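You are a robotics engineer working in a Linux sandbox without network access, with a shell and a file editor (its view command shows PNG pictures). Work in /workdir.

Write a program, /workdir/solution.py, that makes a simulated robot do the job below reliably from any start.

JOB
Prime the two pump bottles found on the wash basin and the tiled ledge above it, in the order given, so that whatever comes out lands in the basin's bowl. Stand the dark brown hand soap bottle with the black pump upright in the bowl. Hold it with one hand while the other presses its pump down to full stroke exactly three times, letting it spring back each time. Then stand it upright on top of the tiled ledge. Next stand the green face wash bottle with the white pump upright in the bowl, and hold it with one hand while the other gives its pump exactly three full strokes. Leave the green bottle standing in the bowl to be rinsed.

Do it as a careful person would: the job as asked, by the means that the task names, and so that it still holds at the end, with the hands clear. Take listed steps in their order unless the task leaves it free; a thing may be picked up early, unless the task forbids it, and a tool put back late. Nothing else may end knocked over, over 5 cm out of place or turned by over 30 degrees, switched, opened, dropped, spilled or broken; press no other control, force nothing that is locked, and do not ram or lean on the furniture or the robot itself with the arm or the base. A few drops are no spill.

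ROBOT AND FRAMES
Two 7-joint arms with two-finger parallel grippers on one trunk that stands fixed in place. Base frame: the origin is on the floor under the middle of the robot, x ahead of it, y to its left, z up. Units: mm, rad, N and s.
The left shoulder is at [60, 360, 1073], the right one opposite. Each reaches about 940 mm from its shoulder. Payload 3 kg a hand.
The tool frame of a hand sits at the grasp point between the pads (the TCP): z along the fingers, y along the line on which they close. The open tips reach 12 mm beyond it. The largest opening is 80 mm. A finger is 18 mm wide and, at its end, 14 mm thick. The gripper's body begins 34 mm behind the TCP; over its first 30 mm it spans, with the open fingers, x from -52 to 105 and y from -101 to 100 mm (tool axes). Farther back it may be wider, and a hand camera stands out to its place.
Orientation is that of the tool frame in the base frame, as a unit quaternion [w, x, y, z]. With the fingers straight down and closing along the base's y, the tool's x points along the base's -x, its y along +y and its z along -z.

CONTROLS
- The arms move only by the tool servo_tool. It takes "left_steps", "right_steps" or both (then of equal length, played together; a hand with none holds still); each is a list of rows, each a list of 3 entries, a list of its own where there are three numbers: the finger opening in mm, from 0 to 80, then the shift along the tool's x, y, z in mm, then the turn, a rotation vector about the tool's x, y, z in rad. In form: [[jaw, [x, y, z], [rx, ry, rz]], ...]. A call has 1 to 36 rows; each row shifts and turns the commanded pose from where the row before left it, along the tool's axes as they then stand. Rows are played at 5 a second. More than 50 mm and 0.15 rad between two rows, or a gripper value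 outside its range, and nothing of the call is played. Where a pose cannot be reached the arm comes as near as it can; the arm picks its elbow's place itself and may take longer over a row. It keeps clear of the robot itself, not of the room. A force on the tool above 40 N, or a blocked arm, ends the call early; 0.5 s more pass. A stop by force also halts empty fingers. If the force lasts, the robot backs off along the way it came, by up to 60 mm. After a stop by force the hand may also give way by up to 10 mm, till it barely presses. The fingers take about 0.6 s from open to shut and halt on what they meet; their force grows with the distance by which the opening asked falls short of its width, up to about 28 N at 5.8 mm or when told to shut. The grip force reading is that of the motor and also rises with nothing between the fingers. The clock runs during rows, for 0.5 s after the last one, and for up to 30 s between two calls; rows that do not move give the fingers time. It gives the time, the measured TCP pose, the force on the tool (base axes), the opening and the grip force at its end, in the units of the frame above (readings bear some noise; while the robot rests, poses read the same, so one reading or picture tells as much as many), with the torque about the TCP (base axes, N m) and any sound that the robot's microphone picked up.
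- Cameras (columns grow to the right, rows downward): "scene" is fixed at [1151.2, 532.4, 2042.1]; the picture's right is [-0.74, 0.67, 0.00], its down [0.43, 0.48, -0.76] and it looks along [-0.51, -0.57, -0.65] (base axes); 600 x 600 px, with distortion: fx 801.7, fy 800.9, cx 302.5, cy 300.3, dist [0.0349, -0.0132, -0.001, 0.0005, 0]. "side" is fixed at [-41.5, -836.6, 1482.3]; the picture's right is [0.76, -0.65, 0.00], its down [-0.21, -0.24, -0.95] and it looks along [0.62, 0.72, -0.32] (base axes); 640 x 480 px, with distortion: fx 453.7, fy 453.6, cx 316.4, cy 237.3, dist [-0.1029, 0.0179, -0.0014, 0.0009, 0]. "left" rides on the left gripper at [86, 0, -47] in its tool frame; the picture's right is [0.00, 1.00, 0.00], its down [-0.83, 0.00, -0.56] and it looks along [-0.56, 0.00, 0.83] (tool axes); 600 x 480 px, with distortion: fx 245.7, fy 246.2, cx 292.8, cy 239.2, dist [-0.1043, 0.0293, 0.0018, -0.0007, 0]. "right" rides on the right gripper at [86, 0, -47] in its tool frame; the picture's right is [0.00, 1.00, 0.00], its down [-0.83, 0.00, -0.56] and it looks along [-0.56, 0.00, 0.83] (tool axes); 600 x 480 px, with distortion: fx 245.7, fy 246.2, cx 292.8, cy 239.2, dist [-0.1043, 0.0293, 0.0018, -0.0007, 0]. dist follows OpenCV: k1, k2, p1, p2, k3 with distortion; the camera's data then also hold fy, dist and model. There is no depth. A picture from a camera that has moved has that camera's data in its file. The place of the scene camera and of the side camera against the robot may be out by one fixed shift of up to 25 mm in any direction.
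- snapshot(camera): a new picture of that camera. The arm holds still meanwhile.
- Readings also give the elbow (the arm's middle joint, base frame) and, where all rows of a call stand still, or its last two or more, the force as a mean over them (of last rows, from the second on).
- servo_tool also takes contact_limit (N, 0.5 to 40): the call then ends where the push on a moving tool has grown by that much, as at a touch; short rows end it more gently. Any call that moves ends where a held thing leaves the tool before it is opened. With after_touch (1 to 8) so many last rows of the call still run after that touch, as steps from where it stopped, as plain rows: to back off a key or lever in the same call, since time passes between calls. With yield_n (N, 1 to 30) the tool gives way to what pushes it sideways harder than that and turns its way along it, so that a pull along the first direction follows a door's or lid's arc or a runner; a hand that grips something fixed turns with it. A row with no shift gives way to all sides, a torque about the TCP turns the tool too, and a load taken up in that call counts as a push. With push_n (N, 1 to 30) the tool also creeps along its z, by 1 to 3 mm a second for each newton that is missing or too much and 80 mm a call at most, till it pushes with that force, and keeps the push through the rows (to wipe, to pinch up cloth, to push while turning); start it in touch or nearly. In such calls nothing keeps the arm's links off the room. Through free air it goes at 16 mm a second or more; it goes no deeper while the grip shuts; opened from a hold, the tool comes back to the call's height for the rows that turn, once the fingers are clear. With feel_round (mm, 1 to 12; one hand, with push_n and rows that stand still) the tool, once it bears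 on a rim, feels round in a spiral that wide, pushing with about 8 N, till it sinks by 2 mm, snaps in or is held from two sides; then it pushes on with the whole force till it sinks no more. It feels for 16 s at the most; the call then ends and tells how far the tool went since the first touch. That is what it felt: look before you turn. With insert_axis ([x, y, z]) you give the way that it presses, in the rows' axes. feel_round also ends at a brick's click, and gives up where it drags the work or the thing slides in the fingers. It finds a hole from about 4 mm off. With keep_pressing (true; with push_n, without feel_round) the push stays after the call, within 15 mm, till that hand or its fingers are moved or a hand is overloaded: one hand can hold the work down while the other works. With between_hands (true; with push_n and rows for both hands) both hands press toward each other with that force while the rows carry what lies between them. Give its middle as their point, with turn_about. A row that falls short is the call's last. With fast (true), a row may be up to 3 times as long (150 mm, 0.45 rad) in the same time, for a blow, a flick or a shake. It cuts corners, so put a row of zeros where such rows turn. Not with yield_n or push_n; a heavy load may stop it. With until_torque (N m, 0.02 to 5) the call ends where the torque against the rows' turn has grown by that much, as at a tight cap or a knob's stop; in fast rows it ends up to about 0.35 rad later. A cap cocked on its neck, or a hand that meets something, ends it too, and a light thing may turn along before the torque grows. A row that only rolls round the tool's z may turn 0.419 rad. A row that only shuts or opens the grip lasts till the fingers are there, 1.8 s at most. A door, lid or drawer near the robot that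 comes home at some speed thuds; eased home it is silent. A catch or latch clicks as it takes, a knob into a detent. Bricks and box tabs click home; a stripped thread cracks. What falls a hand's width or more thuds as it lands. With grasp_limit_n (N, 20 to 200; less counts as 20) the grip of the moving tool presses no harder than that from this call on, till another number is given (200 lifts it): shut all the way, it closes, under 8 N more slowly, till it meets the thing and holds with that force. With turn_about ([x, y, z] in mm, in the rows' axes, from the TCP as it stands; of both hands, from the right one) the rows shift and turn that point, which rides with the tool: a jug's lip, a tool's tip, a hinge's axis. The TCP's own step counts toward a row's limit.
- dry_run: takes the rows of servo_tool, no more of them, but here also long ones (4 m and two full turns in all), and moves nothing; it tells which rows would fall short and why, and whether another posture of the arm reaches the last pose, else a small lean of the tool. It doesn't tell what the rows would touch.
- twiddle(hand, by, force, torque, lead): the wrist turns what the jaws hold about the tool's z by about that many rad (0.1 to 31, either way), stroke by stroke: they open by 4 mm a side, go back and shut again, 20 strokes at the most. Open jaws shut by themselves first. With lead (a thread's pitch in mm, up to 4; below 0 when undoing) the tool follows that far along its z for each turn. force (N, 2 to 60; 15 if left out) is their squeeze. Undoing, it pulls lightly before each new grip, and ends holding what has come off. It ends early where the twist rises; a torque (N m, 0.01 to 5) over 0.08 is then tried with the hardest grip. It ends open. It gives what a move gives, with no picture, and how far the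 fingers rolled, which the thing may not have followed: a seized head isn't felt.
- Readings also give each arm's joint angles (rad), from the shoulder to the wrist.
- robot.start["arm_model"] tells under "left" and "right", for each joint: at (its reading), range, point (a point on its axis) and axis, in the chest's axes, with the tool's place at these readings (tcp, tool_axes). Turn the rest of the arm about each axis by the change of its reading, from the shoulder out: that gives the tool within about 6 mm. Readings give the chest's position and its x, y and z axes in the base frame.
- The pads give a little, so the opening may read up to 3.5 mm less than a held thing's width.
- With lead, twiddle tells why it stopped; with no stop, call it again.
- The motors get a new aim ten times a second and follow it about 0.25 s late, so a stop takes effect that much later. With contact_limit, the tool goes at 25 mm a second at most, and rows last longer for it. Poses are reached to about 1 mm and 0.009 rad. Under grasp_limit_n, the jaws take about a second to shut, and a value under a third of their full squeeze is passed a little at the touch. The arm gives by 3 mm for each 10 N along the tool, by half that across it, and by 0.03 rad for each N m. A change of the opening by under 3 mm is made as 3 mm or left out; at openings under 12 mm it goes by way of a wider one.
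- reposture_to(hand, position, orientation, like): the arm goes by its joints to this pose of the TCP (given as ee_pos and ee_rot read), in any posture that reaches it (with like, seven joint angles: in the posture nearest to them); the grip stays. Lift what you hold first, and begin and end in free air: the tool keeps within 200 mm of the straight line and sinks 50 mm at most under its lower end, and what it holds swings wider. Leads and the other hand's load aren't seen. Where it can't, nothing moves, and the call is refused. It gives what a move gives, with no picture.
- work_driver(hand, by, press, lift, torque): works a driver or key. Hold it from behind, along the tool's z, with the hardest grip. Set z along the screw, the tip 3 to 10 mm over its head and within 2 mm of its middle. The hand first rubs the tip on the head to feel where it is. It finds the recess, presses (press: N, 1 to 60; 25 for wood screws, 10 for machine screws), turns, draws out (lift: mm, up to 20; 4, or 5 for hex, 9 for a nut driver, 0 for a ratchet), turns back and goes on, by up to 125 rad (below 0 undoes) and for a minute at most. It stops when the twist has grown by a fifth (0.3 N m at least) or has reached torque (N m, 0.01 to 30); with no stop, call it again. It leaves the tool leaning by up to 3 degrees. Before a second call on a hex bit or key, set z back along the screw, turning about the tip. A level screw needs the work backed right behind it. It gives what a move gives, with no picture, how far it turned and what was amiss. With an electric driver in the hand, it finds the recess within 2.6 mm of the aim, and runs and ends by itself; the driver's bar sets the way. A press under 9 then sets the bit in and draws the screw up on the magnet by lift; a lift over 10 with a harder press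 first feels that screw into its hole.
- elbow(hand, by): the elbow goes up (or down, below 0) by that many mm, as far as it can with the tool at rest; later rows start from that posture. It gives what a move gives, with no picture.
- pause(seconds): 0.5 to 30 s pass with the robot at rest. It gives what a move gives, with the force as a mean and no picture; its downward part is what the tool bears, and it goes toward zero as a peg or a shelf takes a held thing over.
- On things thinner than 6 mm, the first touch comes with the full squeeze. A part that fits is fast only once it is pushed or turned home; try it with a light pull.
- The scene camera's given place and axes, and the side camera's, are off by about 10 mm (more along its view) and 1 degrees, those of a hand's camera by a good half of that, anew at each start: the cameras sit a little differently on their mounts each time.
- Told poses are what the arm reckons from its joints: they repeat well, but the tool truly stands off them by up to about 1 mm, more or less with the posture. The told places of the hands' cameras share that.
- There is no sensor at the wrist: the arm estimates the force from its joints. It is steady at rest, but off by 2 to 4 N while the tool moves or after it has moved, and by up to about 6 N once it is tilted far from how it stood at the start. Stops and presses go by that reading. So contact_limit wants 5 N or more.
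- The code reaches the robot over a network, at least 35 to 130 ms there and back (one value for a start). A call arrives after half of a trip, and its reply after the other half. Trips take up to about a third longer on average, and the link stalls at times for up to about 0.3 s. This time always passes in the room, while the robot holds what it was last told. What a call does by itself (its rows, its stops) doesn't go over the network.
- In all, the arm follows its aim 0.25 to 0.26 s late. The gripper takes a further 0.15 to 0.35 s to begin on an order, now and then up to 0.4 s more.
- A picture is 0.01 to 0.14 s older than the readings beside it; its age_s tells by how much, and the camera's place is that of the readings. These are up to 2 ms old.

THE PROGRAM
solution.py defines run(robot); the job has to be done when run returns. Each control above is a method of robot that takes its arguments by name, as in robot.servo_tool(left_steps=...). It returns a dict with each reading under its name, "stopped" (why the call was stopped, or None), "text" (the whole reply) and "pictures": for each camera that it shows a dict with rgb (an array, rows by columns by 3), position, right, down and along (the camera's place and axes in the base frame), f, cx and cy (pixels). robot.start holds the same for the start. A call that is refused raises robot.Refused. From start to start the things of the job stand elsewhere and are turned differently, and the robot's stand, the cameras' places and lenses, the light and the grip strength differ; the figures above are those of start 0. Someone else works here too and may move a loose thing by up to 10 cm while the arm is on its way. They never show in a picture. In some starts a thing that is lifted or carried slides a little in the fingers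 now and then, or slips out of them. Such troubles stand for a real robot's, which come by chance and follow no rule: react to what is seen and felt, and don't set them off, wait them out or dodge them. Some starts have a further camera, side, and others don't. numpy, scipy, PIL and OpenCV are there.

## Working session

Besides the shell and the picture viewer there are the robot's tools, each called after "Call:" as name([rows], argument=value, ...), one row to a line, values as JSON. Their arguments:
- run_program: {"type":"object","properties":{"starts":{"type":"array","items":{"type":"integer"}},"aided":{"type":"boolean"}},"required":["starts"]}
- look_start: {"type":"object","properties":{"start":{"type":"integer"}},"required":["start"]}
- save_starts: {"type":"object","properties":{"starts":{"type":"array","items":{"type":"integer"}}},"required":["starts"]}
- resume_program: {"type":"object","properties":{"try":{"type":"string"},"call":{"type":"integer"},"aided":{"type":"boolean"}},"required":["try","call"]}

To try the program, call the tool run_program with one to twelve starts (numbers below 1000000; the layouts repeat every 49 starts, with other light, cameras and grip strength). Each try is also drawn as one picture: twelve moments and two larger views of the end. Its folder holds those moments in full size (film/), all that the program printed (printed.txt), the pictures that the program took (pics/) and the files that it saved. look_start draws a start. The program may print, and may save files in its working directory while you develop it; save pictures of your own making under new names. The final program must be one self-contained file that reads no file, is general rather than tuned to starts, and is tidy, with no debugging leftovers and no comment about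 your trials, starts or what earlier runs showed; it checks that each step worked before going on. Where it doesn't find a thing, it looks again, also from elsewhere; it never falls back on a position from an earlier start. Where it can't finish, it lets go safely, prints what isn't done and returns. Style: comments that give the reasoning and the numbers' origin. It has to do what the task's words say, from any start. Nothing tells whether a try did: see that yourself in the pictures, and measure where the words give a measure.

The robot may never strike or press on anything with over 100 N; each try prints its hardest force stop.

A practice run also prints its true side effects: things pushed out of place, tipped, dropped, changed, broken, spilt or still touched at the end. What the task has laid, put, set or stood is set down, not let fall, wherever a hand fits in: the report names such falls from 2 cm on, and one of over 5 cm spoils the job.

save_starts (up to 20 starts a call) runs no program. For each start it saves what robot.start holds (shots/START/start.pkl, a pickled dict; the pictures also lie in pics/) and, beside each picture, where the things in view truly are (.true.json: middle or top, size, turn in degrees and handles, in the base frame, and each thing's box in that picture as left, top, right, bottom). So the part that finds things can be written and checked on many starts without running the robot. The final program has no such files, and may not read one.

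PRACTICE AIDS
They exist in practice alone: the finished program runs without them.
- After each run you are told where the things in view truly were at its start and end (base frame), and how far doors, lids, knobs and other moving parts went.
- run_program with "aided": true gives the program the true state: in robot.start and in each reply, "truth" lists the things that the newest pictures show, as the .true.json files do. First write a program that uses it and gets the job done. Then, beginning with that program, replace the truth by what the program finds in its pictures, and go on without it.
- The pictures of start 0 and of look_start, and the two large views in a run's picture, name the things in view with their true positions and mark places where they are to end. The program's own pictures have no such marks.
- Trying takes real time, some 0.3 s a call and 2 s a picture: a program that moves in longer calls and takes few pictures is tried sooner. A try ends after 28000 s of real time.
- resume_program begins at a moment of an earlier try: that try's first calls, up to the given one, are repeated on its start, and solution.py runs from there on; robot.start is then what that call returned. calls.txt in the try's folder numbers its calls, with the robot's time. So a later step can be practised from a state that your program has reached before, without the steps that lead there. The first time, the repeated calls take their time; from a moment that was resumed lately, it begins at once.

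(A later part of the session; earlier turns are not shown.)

```bash
cd /workdir && cat src/1_base.py src/2_world.py
```

```text
"""Prime two pump bottles in a wash basin with a two-armed robot.

The program finds the basin and the bottles in its pictures, and plans every
move against a model of the arms and of the fittings round the basin.  Each
bottle is stood in the bowl and let go, then held by its collar with one hand,
nozzle pointing away from that hand, while the other hand presses the pump.
After every step it looks again, so a bottle that was moved, has slid or has
fallen over is found anew, and is stood up before the job goes on.

Units are mm, rad and N.  Poses are 4 x 4 matrices in the base frame unless a
name or comment says otherwise.  Two more frames are used:
  room:   origin on the floor under the middle of the bowl, u towards the wall,
          v to the left along it, z up;
  bottle: origin in the middle of its foot, x along its nozzle, z up.
"""
from collections import namedtuple
from contextlib import suppress

import cv2
import numpy as np
from scipy.ndimage import map_coordinates
from scipy.optimize import least_squares, minimize
from scipy.spatial.transform import Rotation

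HANDS = ("left", "right")
OTHER = {"left": "right", "right": "left"}
UP = np.array([0.0, 0.0, 1.0])
inv, norm, rad = np.linalg.inv, np.linalg.norm, np.radians


class Setback(Exception):
    """A step went wrong in a way that a fresh look and a new plan may mend."""


class GiveUp(Exception):
    """The job can't be finished safely."""


# ---------------------------------------------------------------- geometry

def rot(axis, angle):
    """Rotation matrices about axis 0, 1 or 2, for any array of angles."""
    angle = np.asarray(angle, float)
    i, j = (axis + 1) % 3, (axis + 2) % 3
    R = np.zeros(angle.shape + (3, 3))
    R[..., axis, axis] = 1
    R[..., i, i] = R[..., j, j] = np.cos(angle)
    R[..., j, i] = np.sin(angle)
    R[..., i, j] = -R[..., j, i]
    return R


def pose(R=np.eye(3), p=(0, 0, 0)):
    R, p = np.asarray(R, float), np.asarray(p, float)
    T = np.zeros(np.broadcast_shapes(R.shape[:-2], p.shape[:-1]) + (4, 4))
    T[..., :3, :3], T[..., :3, 3], T[..., 3, 3] = R, p, 1
    return T


def shifted(T, by):
    return pose(p=by) @ T


def backed(T, mm):
    """The tool pose T drawn back along its fingers."""
    return T @ pose(p=(0, 0, -mm))


def apply(T, points):
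    """Points (n, 3) moved by one pose, or by each of a stack of poses."""
    offset = T[..., None, :3, 3] if T.ndim > 2 else T[:3, 3]
    return np.asarray(points, float) @ np.swapaxes(T[..., :3, :3], -1, -2) + offset


def unit(v):
    v = np.asarray(v, float)
    return v / norm(v, axis=-1, keepdims=True)


def wrap(angle):
    return (angle + np.pi) % (2 * np.pi) - np.pi


def heading(T):
    return np.arctan2(T[..., 1, 0], T[..., 0, 0])


def lies(T):
    """Whether a bottle at the pose T is on its side."""
    return T[2, 2] < 0.5


def turn_between(A, B):
    """Rotation vector, in base axes, that takes pose A to pose B by less than half a turn."""
    R = B[..., :3, :3] @ np.swapaxes(A[..., :3, :3], -1, -2)
    axis = np.stack([R[..., 2, 1] - R[..., 1, 2], R[..., 0, 2] - R[..., 2, 0], R[..., 1, 0] - R[..., 0, 1]], -1)
    length = norm(axis, axis=-1, keepdims=True) + 1e-12
    return axis / length * np.arctan2(length, np.trace(R, axis1=-2, axis2=-1)[..., None] - 1)


def span(A, B):
    """Length of the way between two poses; a turn of 1 rad counts as 250 mm."""
    return max(norm(B[:3, 3] - A[:3, 3]), 250 * norm(turn_between(A, B)))


def between(A, B, count):
    """count evenly spaced poses on the straight way from A (left out) to B."""
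    turn = Rotation.from_rotvec(turn_between(A, B) / count).as_matrix()
    shift, poses = (B[..., :3, 3] - A[..., :3, 3]) / count, [A]
    for _ in range(count):
        poses.append(pose(turn @ poses[-1][..., :3, :3], poses[-1][..., :3, 3] + shift))
    return poses[1:]


def combos(*values):
    """Every combination of the values, as one flat array for each."""
    return [a.ravel() for a in np.meshgrid(*values, indexing="ij")]


def ring(radius, z, count):
    a = np.arange(count) * 2 * np.pi / count
    return np.c_[radius * np.cos(a), radius * np.sin(a), np.full(count, z)]


# -------------------------------------------------------------- kinematics
# Link lengths and joint ranges are those of robot.start["arm_model"], written as
# modified Denavit-Hartenberg rows (a, d, alpha) for the right arm.  The left arm
# is its mirror image at the same joint readings.

LINKS = [pose(rot(0, rad(alpha))) @ pose(p=(a, 0, d)) for a, d, alpha in
         [(0, 333, 0), (0, 0, -90), (0, 316, 90), (82.5, 0, 90), (-82.5, 384, -90), (0, 0, 90), (88, 0, 90)]]
FLANGE = pose(rot(2, 0.75 * np.pi), (0, 0, 207))
FOOT = pose(p=(60, -360, 740))
SHOULDER = (FOOT @ LINKS[0])[:3, 3]
MIRROR = np.diag([1.0, -1, 1, 1])
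Q_SIGN = np.array([1.0, 1, 1, -1, 1, -1, 1])
Q_ZERO = np.array([0, 0, 0, 0, 0, np.pi, np.pi / 4])
# The elbow is straight at 0.47 rad, so that is taken as its lower end.
Q_LOW = np.array([-2.86, -1.72, -2.86, 0.47, -2.86, -0.57, -3.64])
Q_HIGH = np.array([2.86, 1.72, 2.86, 3.03, 2.86, 3.12, 2.07])
JOINT_ROOM = 0.17       # plans keep this far from the ends, since the arm may stray from the foreseen posture


def frames(hand, q):
    """Poses (n, 9, 4, 4) of the foot, the seven links and the tool."""
    angles = np.atleast_2d(q) * Q_SIGN + Q_ZERO
    F = np.empty((len(angles), 9, 4, 4))
    F[:, 0] = FOOT
    for i in range(7):
        F[:, i + 1] = F[:, i] @ LINKS[i] @ pose(rot(2, angles[:, i]))
    F[:, 8] = F[:, 7] @ FLANGE
    if hand == "left":
        F = MIRROR @ F
        F[:, 8] = F[:, 8] @ MIRROR
    return F


def tool_pose(hand, q):
    return frames(hand, q)[0, 8]


def joint_room(q):
    return np.minimum(q - Q_LOW, Q_HIGH - q).min(-1)


def postures(hand, T, rng, samples=24):
    """Joint readings that reach the tool poses T (n, 4, 4), and the index of each one's pose.

    With the last joint fixed the arm has a closed solution: the wrist's distance from
    the shoulder gives the elbow, its direction the joints 5 and 6, the rest the shoulder.
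    """
    if hand == "left":
        T = MIRROR @ T @ MIRROR
    spread = (np.arange(samples) + rng.random((len(T), 1))) / samples
    t7 = Q_LOW[6] + spread * (Q_HIGH[6] - Q_LOW[6]) + Q_ZERO[6]
    wrist = T[:, None] @ inv(FLANGE) @ pose(rot(2, -t7)) @ inv(LINKS[6])
    d = np.einsum("...ji,...j->...i", wrist[..., :3, :3], SHOULDER - wrist[..., :3, 3])
    x, y, z = np.moveaxis(d, -1, 0)
    upper, fore, offset = 316, 384, 82.5
    a, b = np.hypot(upper, offset), np.hypot(fore, offset)
    found = []
    with np.errstate(invalid="ignore", divide="ignore"):
        t4 = -(np.arctan2(offset, upper) + np.arctan2(offset, fore)
               + np.arccos(((d * d).sum(-1) - a * a - b * b) / (2 * a * b)))
        across = offset - offset * np.cos(t4) - upper * np.sin(t4)
        lean = np.arcsin((offset * np.sin(t4) - upper * np.cos(t4) - fore) / np.hypot(x, y))
        for t6 in (lean, np.pi - lean):
            t6 = (t6 - np.arctan2(y, x) + 1) % (2 * np.pi) - 1
            t5 = np.arctan2(z / across, (np.cos(t6) * x - np.sin(t6) * y) / across)
            R = wrist[..., :3, :3]
            for link, angle in ((5, t6), (4, t5), (3, t4)):
                R = R @ rot(2, -angle) @ LINKS[link][:3, :3].T
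            for k in (1, -1):
                angles = [np.arctan2(k * R[..., 1, 2], k * R[..., 0, 2]), k * np.arccos(R[..., 2, 2]),
                          np.arctan2(k * R[..., 2, 1], -k * R[..., 2, 0]), t4, t5, t6, t7]
                found.append((np.stack(angles, -1) - Q_ZERO) * Q_SIGN)
    Q = np.concatenate(found, 1)
    usable = joint_room(Q) > JOINT_ROOM
    return Q[usable], np.nonzero(usable)[0]


def jacobian(q):
    """The right tool's poses, and its motion (n, 7, 6) for each joint; 300 mm count as 1 rad."""
    F = frames("right", q)
    axes = F[:, 1:8, :3, 2] * Q_SIGN[:, None]
    return F[:, 8], np.concatenate([np.cross(axes, F[:, 8:, :3, 3] - F[:, 1:8, :3, 3]) / 300, axes], 2)


def least_change(J, motion):
    return (J @ np.linalg.solve(np.swapaxes(J, 1, 2) @ J + 1e-4 * np.eye(6), motion[..., None]))[..., 0]


def follow(hand, q, way, counts):
    """Foresee the joints while servo_tool takes the tool straight from pose to pose of way.

    servo_tool makes the least joint change for each bit of the way; this does the same in
    counts steps to a leg, by the midpoint rule.  It takes n start postures and n poses for each
    leg.  Returns the joints (n, steps, 7) and, for each start, the least room to a joint's end,
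    which is below 0 where the arm can't follow.
    """
    if hand == "left":
        way = [MIRROR @ T @ MIRROR for T in way]
    q = np.array(np.broadcast_to(q, (len(way[0]), 7)))
    last, track, room = frames("right", q)[:, 8], [q], np.full(len(q), np.inf)
    for goal, count in zip(way, counts):
        for T in between(last, goal, count):
            q, live = q.copy(), np.nonzero(room > 0)[0]
            if len(live):
                here, J = jacobian(q[live])
                miss = np.c_[(T[live, :3, 3] - here[:, :3, 3]) / 300, turn_between(here, T[live])]
                first = least_change(J, miss)
                step = least_change(jacobian(q[live] + first / 2)[1], miss)
                q[live] += step
                # Near a singular posture the two guesses differ, or the joints have to race.
                wild = (norm(step - first, axis=1) > 0.12) | (norm(step, axis=1) > 5 * norm(miss, axis=1) + 0.02)
                room[live] = np.minimum(room[live], np.where(wild, -1, joint_room(q[live])))
            track.append(q)
        last = goal
    return np.stack(track, 1), room

# ------------------------------------------------------- shapes and clearance
# The robot and the bottles are covered with balls (x, y, z, radius), the fittings with
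# boxes and upright posts.  Sizes were measured in close pictures, the bowl's by touch.

# Balls in the links' frames, some 8 mm larger than the links.
LINK_BALLS = {
    0: [(0, 0, 70, 85), (-80, 0, 50, 85)],
    1: [(0, -75, 0, 62), (0, -20, 0, 64), (0, 0, -130, 68)],
    2: [(0, 0, 20, 64), (0, 0, 75, 62), (0, -80, 15, 66), (0, -155, 0, 66)],
    3: [(0, 0, -85, 66), (40, 25, -30, 64), (82, 58, 0, 62), (82, 10, 0, 63)],
    4: [(0, 0, 10, 63), (0, 0, 58, 62), (-45, 40, 25, 64), (-82, 85, 0, 66)],
    5: [(0, 0, -220, 65), (0, 45, -180, 56), (0, 75, -140, 44), (0, 85, -100, 42), (0, 90, -55, 46),
        (0, 82, 0, 57), (0, 35, 0, 57)],
    6: [(0, 0, 5, 56), (45, 10, 5, 56), (88, 42, 0, 54), (88, 5, 0, 53), (88, -28, 0, 52)],
    7: [(0, 0, 72, 51), (42, 42, 83, 36)]}
ARM_LINK = np.array([link for link, balls in LINK_BALLS.items() for _ in balls])
ARM_BALLS = np.array([ball for balls in LINK_BALLS.values() for ball in balls], float)
# The gripper's body tapers to a palm 32 mm thick; then its camera, the camera's stalk,
# and the box on the other side.
PALM_BALLS = np.array(
    [(x, y, -45.5, 12) for x in (-5, 5) for y in np.linspace(-89, 89, 16)]
    + [(0, y, -64, 24) for y in np.linspace(-78, 78, 9)]
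    + [(0, y, -88, 33 - abs(y) / 9) for y in np.linspace(-78, 78, 7)]
    + [(0, y, -110, 24) for y in (-75, 75)]
    + [(92, 0, -66, 23), (68, 0, -79, 11), (50, 0, -86, 11), (-38, 0, -55, 21), (-38, 0, -72, 21)])
# One finger, with y counted from the face of its pad.
FINGER_BALLS = np.array([(-3, 7, 5, 7), (3, 7, 5, 7), (-3, 7, -3, 7), (3, 7, -3, 7), (-3, 12, -12, 8),
                         (3, 12, -12, 8), (0, 15, -21, 11), (0, 15, -30, 11.5)])


def hand_balls(jaw):
    finger = FINGER_BALLS + (0, jaw / 2, 0, 0)
    return np.r_[PALM_BALLS, finger, finger * (1, -1, 1, 1)]


def moved(T, balls):
    centres = apply(T, balls[:, :3])
    return np.concatenate([centres, np.broadcast_to(balls[:, 3:], centres.shape[:-1] + (1,))], -1)


def arm_balls(F):
    links = F[:, ARM_LINK, :3]
    centres = np.einsum("nsij,sj->nsi", links[..., :3], ARM_BALLS[:, :3]) + links[..., 3]
    return np.concatenate([centres, np.broadcast_to(ARM_BALLS[:, 3:], centres.shape[:-1] + (1,))], -1)


def robot_balls(hand, q, jaw):
    F = frames(hand, q)
    return np.concatenate([arm_balls(F), moved(F[:, 8], hand_balls(jaw))], 1)


def ball_gap(A, B):
    """Least gap between each set of balls in A (n, a, 4) and the balls B (b, 4) or (n, b, 4)."""
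    A, B = A.astype("f4"), B.astype("f4")
    a, b = A[..., :3], B[..., :3]
    square = (a * a).sum(-1)[..., None] + (b * b).sum(-1)[..., None, :] - 2 * a @ np.swapaxes(b, -1, -2)
    return ((np.sqrt(np.abs(square)) - B[..., None, :, 3]).min(-1) - A[..., 3]).min(-1)


def box(u0, u1, v0, v1, z0, z1):
    """A solid is its middle, its half sizes and the radius by which its plan is rounded out."""
    return (u0 + u1) / 2, (v0 + v1) / 2, (z0 + z1) / 2, (u1 - u0) / 2, (v1 - v0) / 2, (z1 - z0) / 2, 0


def post(u, v, radius, z0, z1):
    return u, v, (z0 + z1) / 2, 0, 0, (z1 - z0) / 2, radius


def solid_gap(centres, radii, solids):
    """Least gap between each set of balls (n, a) and the solids."""
    centres, solids = centres.astype("f4"), solids.astype("f4")
    u, v, z = (np.maximum(np.abs(centres[..., i, None] - solids[:, i]) - solids[:, 3 + i], 0) for i in range(3))
    flat = np.maximum(np.sqrt(u * u + v * v) - solids[:, 6], 0)
    return (np.sqrt((flat * flat + z * z).min(-1)) - radii).min(-1)


BOWL_Z, DECK_Z, LEDGE_Z = 766.5, 880.0, 1195.0      # the three levels on which bottles stand
WALL_U = 290.0                                      # the tiled wall, and the ledge's front edge
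DRAIN = np.array([35.0, 0.0])
FITTINGS = np.array([
    box(WALL_U, 900, -1150, 412, 0, LEDGE_Z), box(495, 900, -2000, 2000, 0, 2500),
    box(455, 900, -300, 330, 1270, 2100),           # mirror
    box(290, 900, 360, 1600, 1270, 2200),           # wall cabinet with its handles
    box(-290, 900, 470, 2000, 0, 895), box(20, 900, 510, 2000, 0, 1170),    # counter, things on it
    box(-150, 900, -1500, -1000, 0, 2500),          # shower curtain
    box(275, 900, -740, -480, 900, 1150),           # flush plate
    # The basin: its floor, and its sloping sides as two steps, the upper one being rim and deck.
    box(-197, 290, -300, 300, 600, BOWL_Z),
    box(-197, -110, -300, 300, 600, 820), box(105, 290, -300, 300, 600, 820),
    box(-197, 290, -300, -165, 600, 820), box(-197, 290, 165, 300, 600, 820),
    box(-197, -145, -300, 300, 600, DECK_Z), box(135, 290, -300, 300, 600, DECK_Z),
    box(-197, 290, -300, -230, 600, DECK_Z), box(-197, 290, 230, 300, 600, DECK_Z),
    # The tap's body, spout and lever, and the plug on the deck.
    post(238, 12, 23, 880, 1015), box(125, 238, -6, 30, 932, 963), box(150, 238, -2, 26, 1005, 1018),
    post(240, 245, 28, 880, 910),
    # What stands at the ledge's two ends: spray bottle, boxes, basket and plaster box.
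    post(436, -269, 17, 1195, 1293), box(400, 500, -432, -322, 1195, 1305),
    box(325, 500, -1150, -535, 1195, 1420), box(330, 400, 290, 405, 1195, 1270)])
# In the base frame: the robot's own table and mast, and the room behind it, which no camera shows.
ROBOT_STAND = np.array([box(-200, 165, -480, 480, 680, 740), box(-175, -65, -55, 55, 740, 1750),
                        box(-2000, -330, -2000, 2000, 0, 2500)])


class Bottle:
    """Shape of one pump bottle, in the bottle frame, and where it was last seen."""

    STROKE = 11.0

    def __init__(self, name, half_axes, long_axis, shoulder, collar, top, nozzle):
        self.name, self.half_axes, self.long_axis = name, half_axes, long_axis
        self.shoulder, self.collar, self.top, self.nozzle = shoulder, collar, top, nozzle
        self.middle, self.pose, self.doubts, self.seen_by = top / 2 * UP, None, None, []
        (long, short), (low, high, neck) = half_axes, collar
        oval = rot(2, long_axis)
        columns = [oval @ (x, 0, 0) for x in {long - short, short - long}]
        self.body_balls = np.array(
            [(*(c + (0, 0, z)), short) for c in columns for z in np.linspace(short, low + 1 - short, 5)]
            + [(*(oval @ (p * (long - 8, short - 8, 1))), 8) for p in ring(1, 8, 8)]
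            + [(0, 0, (low + high) / 2, neck)])
        self.pump_balls = np.array(
            [(0, 0, top - 9, 9)] + [(*p, 5.5) for p in ring(neck - 6.5, top - 5, 6)]
            + [(f * nozzle, 0, top - drop, 4.5) for f, drop in ((0.45, 4), (0.6, 4), (0.76, 5), (0.92, 9))])
        self.balls = np.r_[self.body_balls, self.pump_balls]


def the_bottles():
    """collar is its lower edge, upper edge and radius; nozzle is its reach from the axis."""
    return (Bottle("hand soap", half_axes=(34, 24.5), long_axis=rad(-28), shoulder=94,
                   collar=(121, 138, 13.3), top=168, nozzle=42),
            Bottle("face wash", half_axes=(32, 32), long_axis=0, shoulder=87,
                   collar=(113, 131, 14.5), top=160, nozzle=39))


class Obstacles:
    """The fittings, at the room's pose, and some balls: bottles and an arm that stands still."""

    def __init__(self, room, *balls):
        self.room, self.to_room = room, inv(room)
        self.balls = np.concatenate([np.array([[0, 0, 0, 1.0]]), *balls])

    def plus(self, *balls):
        return Obstacles(self.room, self.balls, *balls)

    def gap(self, balls):
        """Least gap for each set of balls (n, a, 4); in batches, which keeps the arrays small."""
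        gaps = [np.empty(0)]
        for i in range(0, len(balls), 64):
            B = balls[i:i + 64]
            centres, radii = B[..., :3], B[..., 3]
            gaps.append(np.minimum.reduce([solid_gap(apply(self.to_room, centres), radii, FITTINGS),
                                           solid_gap(centres, radii, ROBOT_STAND), ball_gap(B, self.balls)]))
        return np.concatenate(gaps)

    def hand_gap(self, T, jaw):
        return self.gap(moved(T, hand_balls(jaw)))

    def arm_gap(self, hand, q, load=None):
        """Gap of the links to the obstacles, and of wrist, gripper and load to their own arm."""
        F = frames(hand, q)
        arm = arm_balls(F)
        front = [arm[:, ARM_LINK >= 6], moved(F[:, 8], PALM_BALLS[32:])]
        if load is not None:
            front.append(moved(F[:, 8], load))
        own = ball_gap(np.concatenate(front, 1), arm[:, ARM_LINK <= 3])
        return np.minimum(self.gap(arm[:, ARM_LINK >= 2]), own)

    def whole_gap(self, hand, q, jaw):
        return np.minimum(self.arm_gap(hand, q), self.hand_gap(frames(hand, q)[:, 8], jaw))
```

```bash
cd /workdir && cat src/3_plan.py src/4_arms.py
```

```text
# ----------------------------------------------------------------- planning
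# Every move is a chain of straight lines made by servo_tool, whose joints follow() foresees;
# reposture_to is not used, since it picks its way itself and doesn't see the room.  A visit
# goes from the parking place to a "stage" in free air, on to a stand-off and straight to its
# target.  Many ways are drawn at random, and ranked by a merit that is mainly clearance in mm.

PAD_MIDDLE = 3.0        # the pads reach from 6 mm behind the TCP to 12 mm beyond it
STAND_OFF = 85.0        # from here the hand's camera sees the whole bottle before the grip
LEAST_GAP = 3.0         # about the error of a place found from near by
FREE_AIR = 30.0         # least clearance on the way between parking place and stage
SLIDE = 26.0            # a collar that slides out of the pads goes this far till the pump's head catches
LIFT = 40.0             # a bottle is lifted this high first, and lowered by touch from this height
# An idle arm is folded back over its own shoulder, fingers down, the wrist's joints in mid-range.
PARKED = np.array([0, -0.9, 0, 1.9, 0, 2.14, -0.8])

Grips = namedtuple("Grips", "tool jaw width merit")
Visits = namedtuple("Visits", "index way track jaw merit")
Transfer = namedtuple("Transfer", "hand visit tool width carry away merit")
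Priming = namedtuple("Priming", "hand hold press bearing merit")


def aimed(bearing, tilt, roll):
    """Tool axes with level jaws, pointing along bearing and tilt below the level.

    With roll 0 the hand's camera is underneath, with roll pi it is on top.
    """
    return rot(2, bearing) @ rot(1, np.pi / 2 + tilt) @ rot(2, roll)


def collar_grips(bottle, bearing, tilt, roll):
    """Tool poses, in the bottle frame, with the pads just above the collar's middle and clear of the shoulder."""
    low, high, _ = bottle.collar
    return backed(pose(aimed(bearing, tilt, roll), ((low + high) / 2 + 2.5) * UP), PAD_MIDDLE)


def subset(table, which):
    return type(table)(*(column[which] for column in table))


def grips_on(bottle):
    """Ways to take the bottle, as tool poses in the bottle frame, that touch nothing else of it.

    The collar is best: it is round and slim, and the bottle hangs upright from it; best of all
    with one finger under the nozzle, which catches it if it slides.  Where the nozzle is in the
    way, the body is taken, an oval one across its flat sides.  A fallen bottle is taken from above
    by its body, near enough to its weight not to swivel.
    """
    (long, short), (low, high, neck) = bottle.half_axes, bottle.collar
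    around, middle = rad(np.arange(0, 360, 10)), (low + high) / 2
    flat = around if long == short else bottle.long_axis + rad([-8, 0, 8, 172, 180, 188])
    kinds = [  # bearings, height of the pads, how far they stay short of the axis, opening, width, merit
        (around, middle + 2.5, 0, 58, 2 * neck, 6), (around, middle + 2.5, 0, 38, 2 * neck, 0),
        (flat, bottle.shoulder - 8, 3, 80, 2 * short, 0)]
    if lies(bottle.pose):
        down = np.arctan2(-bottle.pose[2, 1], -bottle.pose[2, 0]) + rad(np.arange(-24, 25, 8))
        kinds = [(down, bottle.shoulder - below, 3, 80, 2 * long, 0) for below in (8, 18)]
    parts = []
    for bearings, height, short_by, jaw, width, merit in kinds:
        bearing, tilt, roll = combos(bearings, rad(np.arange(0, 51, 10)), [0, np.pi])
        tool = backed(pose(aimed(bearing, tilt, roll), height * UP), PAD_MIDDLE + short_by)
        gap = np.minimum.reduce(
            [ball_gap(moved(backed(tool, mm), hand_balls(jaw)), bottle.balls) for mm in (0, 12, 24, 36)]
            + [ball_gap(moved(tool, hand_balls(width)), bottle.pump_balls)])
        same, catch = np.ones(len(tool)), (height > low) & (np.abs(np.sin(bearing)) > 0.85)
        kind = Grips(tool, jaw * same, width * same, merit + 16 * catch + 1.5 * np.minimum(gap, 8) - 4 * tilt)
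        parts.append(subset(kind, gap > LEAST_GAP))
    return Grips(*map(np.concatenate, zip(*parts)))


def by_jaw(measure, T, jaws):
    """measure(poses, jaw) for poses that each have an opening of their own."""
    gaps = np.empty(len(T))
    for jaw in np.unique(jaws):
        gaps[jaws == jaw] = measure(T[jaws == jaw], jaw)
    return gaps


def best_of_each(group, merit, count):
    """Indices of the count highest merits within each group."""
    order = np.lexsort((-merit, group))
    rank = np.arange(len(order)) - np.searchsorted(group[order], group[order])
    return order[rank < count]


def posture_merit(arm_gap, room):
    return np.minimum(arm_gap, 45) / 4 + 20 * np.minimum(room, 0.55)


class Planner:
    """Plans in a room of known pose, from the arms' joints as they stand."""

    TRAVEL = (4,) * 6       # steps checked on each leg of the way to a stage,
    INWARD = (4, 5)         # and from there to the stand-off and to the target

    def __init__(self, room, joints, rng):
        self.room, self.joints, self.rng = room, joints, rng
        self.empty = Obstacles(room)

    def among(self, bottles):
        return self.empty.plus(*(moved(b.pose, b.balls) for b in bottles if b.pose is not None))

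    def around(self, hand, bottles):
        """Obstacles for a hand: the room, these bottles and the other arm."""
        return self.among(bottles).plus(robot_balls(OTHER[hand], self.joints(OTHER[hand]), 80)[0])

    def stages(self, T):
        """A pose in free air near each T: higher, and farther from the wall."""
        away = self.rng.uniform((-90, -30, 30), (-10, 30, 110), (len(T), 3))
        return shifted(T, away @ self.room[:3, :3].T)

    def travels(self, hand, guides, bend=0.35):
        """Ways that take the tool where it would go if the joints went to the guides on bent lines.

        The arm will end in another posture than its guide, but its wrist turns the right way round.
        """
        start, share = self.joints(hand), np.linspace(0, 1, len(self.TRAVEL) + 1)[1:, None, None]
        bends = self.rng.normal(0, bend, guides.shape) * self.rng.uniform(0, 2, (len(guides), 1))
        return [frames(hand, q)[:, 8] for q in start + share * (guides - start) + np.sin(np.pi * share) * bends]

    def guides(self, hand, T, count):
        """Up to count postures for each pose T, the nearer to the present one the likelier."""
        Q, index = postures(hand, T, self.rng, samples=10)
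        keep = best_of_each(index, self.rng.uniform(0, 2, len(Q)) - norm(Q - self.joints(hand), axis=1), count)
        return Q[keep], index[keep]

    @staticmethod
    def along(measure, track):
        return measure(track.reshape(-1, *track.shape[2:])).reshape(track.shape[:2])

    def homeward(self, hand, obstacles):
        """A clear way to the parking place or, failing that, a part of the way there; else None."""
        start = self.joints(hand)
        for part in (1, 0.5, 0.2):
            guides = start + part * (PARKED - start) + self.rng.normal(0, 0.3, (700, 7)) * (part < 1)
            way = self.travels(hand, guides, bend=0.5 * part)
            track, room = follow(hand, start, way, self.TRAVEL)
            off = norm(track[:, -1] - PARKED, axis=1)
            able = np.nonzero(room > min(JOINT_ROOM, joint_room(start) - 0.02))[0]
            able = able[np.argsort(off[able])[:300]]
            if not len(able):
                continue
            gaps = self.along(lambda q: obstacles.whole_gap(hand, q, 80), track[able])
            # Out of a tight spot the clearance has to grow only step by step.
            spare = (gaps - np.minimum(gaps[:, :1] - 3 + 3 * np.arange(gaps.shape[1]), FREE_AIR))[:, 1:].min(1)
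            merit = np.minimum(spare, 25) - 30 * off[able] + 20 * np.minimum(room[able], 0.55)
            best = np.argmax(np.where(spare > 0, merit, -np.inf))
            if spare[best] > 0:
                return [T[able[best]] for T in way]
        return None

    def arm_fits(self, hand, way, obstacles):
        """Whether the arm, from its joints as they stand, can follow the way and stays clear."""
        counts = [int(span(a, b) / 25) + 1 for a, b in zip([tool_pose(hand, self.joints(hand))] + way, way)]
        track, room = follow(hand, self.joints(hand), [T[None] for T in way], counts)
        return room[0] > 0.03 and obstacles.arm_gap(hand, track[0, 1:]).min() > 0

    def grip_fits(self, hand, T, jaw, bottles):
        """Whether the open hand stays clear on the last of its way in to the pose T."""
        way_in = np.array([backed(T, mm) for mm in (0, 12, 24, 36)])
        return self.around(hand, bottles).hand_gap(way_in, jaw).min() > 0

    def inner_gaps(self, hand, track, jaws, obstacles, target):
        """Least gaps of hand and arm along tracks (n, steps, 7) from a stage to a target.

        The target's own balls count only up to the stand-off: grips_on has seen to the rest.
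        """
        n, steps = track.shape[:2]
        tools = frames(hand, track.reshape(-1, 7))[:, 8].reshape(n, steps, 4, 4)
        outer, with_target = self.INWARD[0] + 1, obstacles.plus(target)
        hand_gap = np.c_[
            self.along(lambda T: by_jaw(with_target.hand_gap, T, np.repeat(jaws, outer)), tools[:, :outer]),
            self.along(lambda T: by_jaw(obstacles.hand_gap, T, np.repeat(jaws, steps - outer)), tools[:, outer:])]
        return hand_gap.min(1), self.along(lambda q: with_target.arm_gap(hand, q), track).min(1)

    def visits(self, hand, T, near, jaws, obstacles, target, count, tries=1500):
        """Up to count ways to each of the poses T, by way of a stage and of near.

        Each has the index of its pose, its own poses (n, 8, 4, 4), its joints, opening and merit.
        """
        able = np.nonzero(np.minimum(by_jaw(obstacles.hand_gap, T, jaws),
                                     by_jaw(obstacles.hand_gap, near, jaws)) > LEAST_GAP)[0]
        index = np.repeat(able, int(np.clip(tries / 3 / max(len(able), 1), 1, 6)))
        stages, with_target = self.stages(near[index]), obstacles.plus(target)
        staged = with_target.hand_gap(stages, 80) > FREE_AIR
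        guides, which = self.guides(hand, stages[staged], 3)
        index = index[staged][which]
        way = self.travels(hand, guides) + [near[index], T[index]]
        track, room = follow(hand, self.joints(hand), way, self.TRAVEL + self.INWARD)
        way, at_stage = np.stack(way, 1), sum(self.TRAVEL)

        # The cheap tests come first.
        keep = np.nonzero(room > JOINT_ROOM)[0]
        gap = with_target.arm_gap(hand, track[keep, -1])
        keep, merit = keep[gap > LEAST_GAP], posture_merit(gap, room[keep])[gap > LEAST_GAP]
        keep = keep[best_of_each(index[keep], merit, 3 * count)]
        hand_gap, arm_gap = self.inner_gaps(hand, track[keep, at_stage:], jaws[index[keep]], obstacles, target)
        clear = np.minimum(hand_gap, arm_gap) > LEAST_GAP
        keep, merit = keep[clear], (2 * np.minimum(hand_gap, 14) + posture_merit(arm_gap, room[keep]))[clear]
        gap = self.along(lambda q: with_target.whole_gap(hand, q, 80), track[keep, 1:at_stage + 1]).min(1)
        keep, merit = keep[gap > FREE_AIR], (merit + np.minimum(gap, 60) / 6)[gap > FREE_AIR]
        best = best_of_each(index[keep], merit, count)
        keep = keep[best]
        return Visits(index[keep], way[keep], track[keep], jaws[index[keep]], merit[best])

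    def lookout(self, hand):
        """A way to some pose in front of the ledge from which the hand's camera overlooks the basin, or None.

        It keeps off the whole ledge and deck, since a bottle may stand anywhere there.
        """
        u, v, z = np.c_[combos([385], np.arange(-480, 400, 70), [LEDGE_Z + 75]),
                        combos([230], np.arange(-280, 281, 70), [DECK_Z + 80])]
        anywhere = moved(self.room, np.c_[u, v, z, np.full(len(u), 115)])
        v, bearing, tilt = self.rng.uniform((-200, -0.5, 0.1), (200, 0.5, 0.8), (30, 3)).T
        T = self.room @ pose(aimed(bearing, tilt, np.pi), np.outer(v, (0, 1, 0)) + (60, 0, 1330))
        visits = self.visits(hand, T, T, np.full(len(T), 80), self.around(hand, []), anywhere, 1)
        return subset(visits, 0) if len(visits.index) else None

    def primings(self, bottle, at, others, any_nozzle=False):
        """Ways to hold the bottle, standing at pose at, with one hand and press it with the other.

        The nozzle has to point away from the holding hand, so that the squirt falls in the bowl.
        With any_nozzle, the bottle may still be turned to suit.  The best comes first.
        """
        bearing, tilt, roll = combos(rad(np.arange(0, 360, 20) if any_nozzle else np.arange(-80, 81, 10)),
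                                     rad([10, 20, 30]), [0, np.pi])
        holds = at @ collar_grips(bottle, bearing, tilt, roll)
        aside = np.zeros(len(holds)) if any_nozzle else np.abs(bearing)
        # The shut fingertips press, upright or leaning; their lowest edge is rounded by 4 mm.
        turn, lean, roll = combos(rad(np.arange(0, 360, 30)), rad([90, 72, 55]), [0, np.pi])
        R = aimed(turn, lean, roll)
        edge = np.c_[-5 * np.sign(np.round(R[:, 2, 0], 3)), np.zeros(len(R)), np.full(len(R), 8)]
        presses = at @ pose(R, (bottle.top + 4 - bottle.STROKE) * UP - np.einsum("nij,nj->ni", R, edge))
        target, found = moved(at, bottle.body_balls if any_nozzle else bottle.balls), []
        tries = 500 if any_nozzle else 1500
        for hand in HANDS:
            other = OTHER[hand]
            hold = self.visits(hand, holds, backed(holds, STAND_OFF), np.full(len(holds), 58),
                               self.around(hand, others), target, 2, tries)
            if not len(hold.index):
                continue
            press = self.visits(other, presses, shifted(presses, 60 * UP), np.zeros(len(presses)),
                                self.among(others), target, 3, tries)
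            if not len(press.index):
                continue
            down, above = (robot_balls(other, press.track[:, step], 0) for step in (-1, -1 - self.INWARD[1]))
            for i, held in enumerate(robot_balls(hand, hold.track[:, -1], 2 * bottle.collar[2])):
                # The two pairs of fingers are near each other by design, and are left out.
                gap = np.minimum.reduce([ball_gap(down[:, :-16], held), ball_gap(down[:, -16:], held[:-16]),
                                         ball_gap(above, held)])
                merit = press.merit + 12 * lean[press.index] + 1.2 * np.minimum(gap, 28)
                for j in np.argsort(-np.where(gap > 12, merit, -np.inf))[:min(6, np.sum(gap > 12))]:
                    if ball_gap(robot_balls(other, press.track[j, :sum(self.TRAVEL) + 1], 0), held).min() > FREE_AIR:
                        h = hold.index[i]
                        found.append(Priming(hand, subset(hold, i), subset(press, j), heading(at) + bearing[h],
                                             hold.merit[i] + merit[j] - 8 * tilt[h] - 5 * aside[h]))
                        break
        return sorted(found, key=lambda priming: -priming.merit)

    def bowl_places(self, bottle, others):
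        """Bottle poses in the bowl from which it can be primed, and their merits.

        The spots lie beside the drain, and so far inside the flat floor (200 x 300 mm) that
        the nozzle's tip is over it whichever way it points.
        """
        places, merits, nozzles = [], [], rad(np.arange(0, 360, 10))
        for u, v in ((-40, 0), (-30, -55), (-30, 55), (10, -80), (10, 80)):
            at = self.room @ pose(p=(u, v, BOWL_Z))
            ways = self.primings(bottle, at, others, any_nozzle=True)
            if ways:
                aside = np.abs(wrap(nozzles[:, None] - [way.bearing for way in ways]))
                merit = np.where(aside < rad(55), [way.merit for way in ways] - 5 * aside, -np.inf).max(1)
                places.append(pose(rot(2, nozzles), at[:3, 3])[np.isfinite(merit)])
                merits.append(merit[np.isfinite(merit)])
        if not places:
            raise Setback("no way was found for both hands into the bowl")
        return np.concatenate(places), np.concatenate(merits)

    def ledge_places(self, others):
        """Bottle poses on the ledge's free stretch, well in from its edge and away from other bottles."""
        u, v, nozzle = combos([345, 360], np.arange(-300, 241, 20), rad(np.arange(0, 360, 10)))
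        places = self.room @ pose(rot(2, nozzle), np.c_[u, v, np.full(len(u), LEDGE_Z)])
        # Half a gripper, 100 mm, and a nozzle have to fit in beside the bottle that is taken next;
        # up to 100 mm more are welcome, since someone may shift that bottle meanwhile.
        apart = np.full(len(u), 300.0)
        for other in others:
            if other.pose is not None:
                apart = np.minimum(apart, norm(places[:, :3, 3] - other.pose[:3, 3], axis=1))
        # A bottle that hangs askew comes to stand up to 30 mm off, so the row farther from the edge
        # is the better one, but not in front of the things at the ledge's right end.
        merits = np.interp(apart, (130, 200, 300), (0, 23, 33)) + 6 * ((u > 350) == (v > -190))
        return places[apart > 130], merits[apart > 130]

    def spare_places(self, bottle, others):
        """Bottle poses on the level where it stands, from which it can be taken with slanting fingers.

        Only such a grip reaches down into the bowl.  A bottle that is hemmed in, or whose nozzle is
        in the way of that, is first stood here; if the whole turn can't be had, a part of it helps.
        A fallen bottle may be stood on any level.
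        """
        spots = ([(345, v, LEDGE_Z) for v in (-240, -120, 0, 120, 240)]
                 + [(215, v, DECK_Z) for v in (-230, -190, -150, 150)] + [(-30, v, BOWL_Z) for v in (-80, 0, 80)])
        nozzles = rad(np.arange(0, 360, 10))
        bearing, tilt, roll = combos(nozzles, rad([20, 30]), [0, np.pi])
        places, merits = [], []
        for spot in [spot for spot in spots if lies(bottle.pose) or abs(spot[2] - bottle.pose[2, 3]) < 10]:
            at = pose(p=apply(self.room, spot))
            T, merit = at @ collar_grips(bottle, bearing, tilt, roll), np.full(len(nozzles), -100.0)
            for hand in HANDS:
                visits = self.visits(hand, T, backed(T, STAND_OFF), np.full(len(T), 58), self.around(hand, others),
                                     moved(at, bottle.body_balls), 1, 500)
                # The fingers pass a nozzle that is up to 90 degrees off their own direction.
                beyond = np.maximum(np.abs(wrap(nozzles[:, None] - bearing[visits.index])) - rad(90), 0)
                merit = np.maximum(merit, (visits.merit / 2 - 12 * (beyond > 0) - 30 * beyond).max(1, initial=-100))
            turned_there = pose(rot(2, nozzles), at[:3, 3])
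            changed = [span(bottle.pose, place) > 70 for place in turned_there]     # less would hardly help
            places.append(turned_there[changed])
            merits.append(merit[changed])
        return np.concatenate(places), np.concatenate(merits)

    def carry_ways(self, start, end):
        """Random ways between bottle poses: lift, off the ledge or deck, over the place, down."""
        n, rng, to_room = len(end), self.rng, inv(self.room)
        (u, v, z), b = (to_room @ start)[:3, 3], (to_room @ end)[:, :3, 3]
        # The lift leans away from the wall, but only towards the middle of the deck or ledge, and a little
        # to either side, to get away from the tap.  A fallen bottle needs room for its foot to swing down.
        outward, rise = np.clip(u - (360 if z > DECK_Z + 50 else 225), 0, 12), LIFT + 60 * lies(start)
        lift = np.outer(rng.uniform(-16, 16, n), (0, 1, 0)) + (u - outward, v, z + rise)
        over = b + np.outer(LIFT + np.where(b[:, 2] > DECK_Z + 50, 5, rng.uniform(5, 120, n)), UP)
        high, low = np.where(lift[:, 2:] > over[:, 2:], lift, over), np.where(lift[:, 2:] > over[:, 2:], over, lift)
        via = high + rng.uniform(0, 1, (n, 1)) * (low - high) * (1, 1, 0)
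        via += rng.uniform((-60, -50, 0), (0, 50, 30), (n, 3))
        via[:, 0] = np.minimum(via[:, 0], rng.uniform(80, 220, n))
        part_turn = Rotation.from_rotvec(turn_between(start, end) * rng.uniform(0, 1, (n, 1))).as_matrix()
        return [pose(start[:3, :3], apply(self.room, lift)), pose(part_turn @ start[:3, :3], apply(self.room, via)),
                pose(end[:, :3, :3], apply(self.room, over)), end]

    def draw(self, merits, count, floor):
        """Random indices, those of better merit more often, but none less than floor as often as the best."""
        weights = np.exp((merits - merits.max()) / 8) + floor
        return self.rng.choice(len(merits), count, p=weights / weights.sum())

    def transfer(self, bottle, places, place_merits, others, tries=3000):
        """The best way found to take the bottle and stand it at one of the places, or None."""
        grips, best, place_merits = grips_on(bottle), None, place_merits - place_merits.max()
        T, target = bottle.pose @ grips.tool, moved(bottle.pose, bottle.balls)
        for hand in HANDS:
            obstacles = self.around(hand, others)
            visits = self.visits(hand, T, backed(T, STAND_OFF), grips.jaw, obstacles, target, 2, 2500)
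            if not len(visits.index):
                continue
            # Pair grips with places at random; poor places too, since the good ones may be out of reach.
            g, merit = visits.index, visits.merit + grips.merit[visits.index]
            i, j = self.draw(merit, 4 * tries, floor=0), self.draw(place_merits, 4 * tries, floor=0.1)
            end = places[j] @ grips.tool[g[i]]
            wrist = apply(end, [(0, 0, -207)])[:, 0] * (1, 1 if hand == "right" else -1, 1)
            turn = norm(turn_between(bottle.pose, places[j]), axis=1)
            # The wrist reaches 790 mm with the elbow still bent; near half a turn its sense would be unsure.
            keep = np.nonzero((norm(wrist - SHOULDER, axis=1) < 790) & (turn < 2.6))[0][:2 * tries]
            keep = keep[by_jaw(obstacles.hand_gap, end[keep], visits.jaw[i[keep]]) > 8][:tries]
            if not len(keep):
                continue
            i, j, turn = i[keep], j[keep], turn[keep]
            tool, jaws = grips.tool[g[i]], visits.jaw[i]
            carry = [B @ tool for B in self.carry_ways(bottle.pose, places[j])]
            away = [backed(carry[-1], STAND_OFF), self.stages(backed(carry[-1], STAND_OFF))]
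            steps = (2, 12, 12, 4)
            joints, room = follow(hand, visits.track[i, -1], carry + away, steps + self.INWARD[::-1])
            score = merit[i] + place_merits[j] + 20 * np.minimum(room, 0.55) - 3 * turn
            for k in [k for k in np.argsort(-score) if room[k] > JOINT_ROOM][:400]:
                # What the checks below add is at most 24 for the hand and load and 11 for the arm.
                if best is not None and score[k] + 35 < best.merit + 2:
                    break
                held, free = joints[k, :sum(steps) + 1], joints[k, sum(steps):]
                load = moved(inv(tool[k]), np.r_[bottle.balls, bottle.body_balls - (0, 0, SLIDE, 0)])
                tools = frames(hand, held)[:, 8]
                gap = min(obstacles.hand_gap(tools, grips.width[g[i[k]]]).min(),
                          obstacles.gap(moved(tools[steps[0]:-steps[-1]], load)).min())
                if gap < LEAST_GAP:
                    continue
                placed = moved(places[j[k]], bottle.balls)
                hand_gap, arm_gap = self.inner_gaps(hand, free[None, ::-1], jaws[k:k + 1], obstacles, placed)
                gap, arm_gap = min(gap, hand_gap[0]), min(arm_gap[0], obstacles.arm_gap(hand, held, load).min())
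                total = score[k] + 1.2 * min(gap, 20) + min(arm_gap, 45) / 4
                if (min(gap, arm_gap) > LEAST_GAP and (best is None or total > best.merit)
                        and obstacles.plus(placed).whole_gap(hand, free[-1], 80)[0] > FREE_AIR):
                    best = Transfer(hand, subset(visits, i[k]), tool[k], grips.width[g[i[k]]],
                                    [T[k] for T in carry], [T[k] for T in away], total)
        return best

# ------------------------------------------------------------------- moving

TRAVEL_STEP = 32.0      # mm to a row in free air: 160 mm and 0.64 rad a second


class Arms:
    """The robot's controls, and the readings that they gave last."""

    def __init__(self, robot):
        self.robot, self.readings = robot, dict(robot.start)
        self.jaw = {hand: 80.0 for hand in HANDS}

    def call(self, name, **arguments):
        try:
            reply = getattr(self.robot, name)(**arguments)
        except self.robot.Refused as refusal:
            raise Setback(f"{name} was refused: {refusal}") from None
        self.readings.update(reply)
        return reply

    def joints(self, hand):
        return np.array(self.readings[hand + "_joint angles"], float)

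    def tool(self, hand):
        w, x, y, z = self.readings[hand + "_ee_rot"]
        return pose(Rotation.from_quat([x, y, z, w]).as_matrix(), self.readings[hand + "_ee_pos"])

    def opening(self, hand):
        return self.readings[hand + "_opening"]

    def holds(self, hand):
        return self.jaw[hand] == 0 and self.opening(hand) > 3

    def lift_force(self, hand):
        """Upward force on the tool."""
        return self.readings[hand + "_wrist_force"][2]

    def picture(self, camera):
        return self.call("snapshot", camera=camera)["pictures"][camera]

    def play(self, hand, steps, **limits):
        """Play pose steps, each in the tool's own axes; returns why that was stopped, or None."""
        rows = [[self.jaw[hand], step[:3, 3].tolist(), Rotation.from_matrix(step[:3, :3]).as_rotvec().tolist()]
                for step in steps]
        for i in range(0, len(rows), 36):
            stopped = self.call("servo_tool", **{hand + "_steps": rows[i:i + 36]}, **limits)["stopped"]
            if stopped:
                return stopped
        return None

    def set_jaw(self, hand, jaw):
        """The fingers need up to 0.75 s to begin and 0.6 s to move: six rows and the call's half second."""
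        self.jaw[hand] = float(jaw)
        self.play(hand, [pose()] * 6)

    def try_glide(self, hand, way, step=20.0, **limits):
        """Go in straight lines through the poses, step mm (or step / 250 rad) to a row."""
        poses = [self.tool(hand)]
        for goal in way:
            poses += between(poses[-1], goal, int(span(poses[-1], goal) / step) + 1)
        return self.play(hand, [inv(a) @ b for a, b in zip(poses, poses[1:])], **limits)

    def glide(self, hand, way, step=20.0, **limits):
        """As try_glide, but the last pose has to be reached."""
        stopped = self.try_glide(hand, way, step, **limits)
        miss = norm(self.tool(hand)[:3, 3] - way[-1][:3, 3])
        if stopped or miss > 12:
            raise Setback(f"the {hand} hand stayed {miss:.0f} mm short: {stopped}")
```

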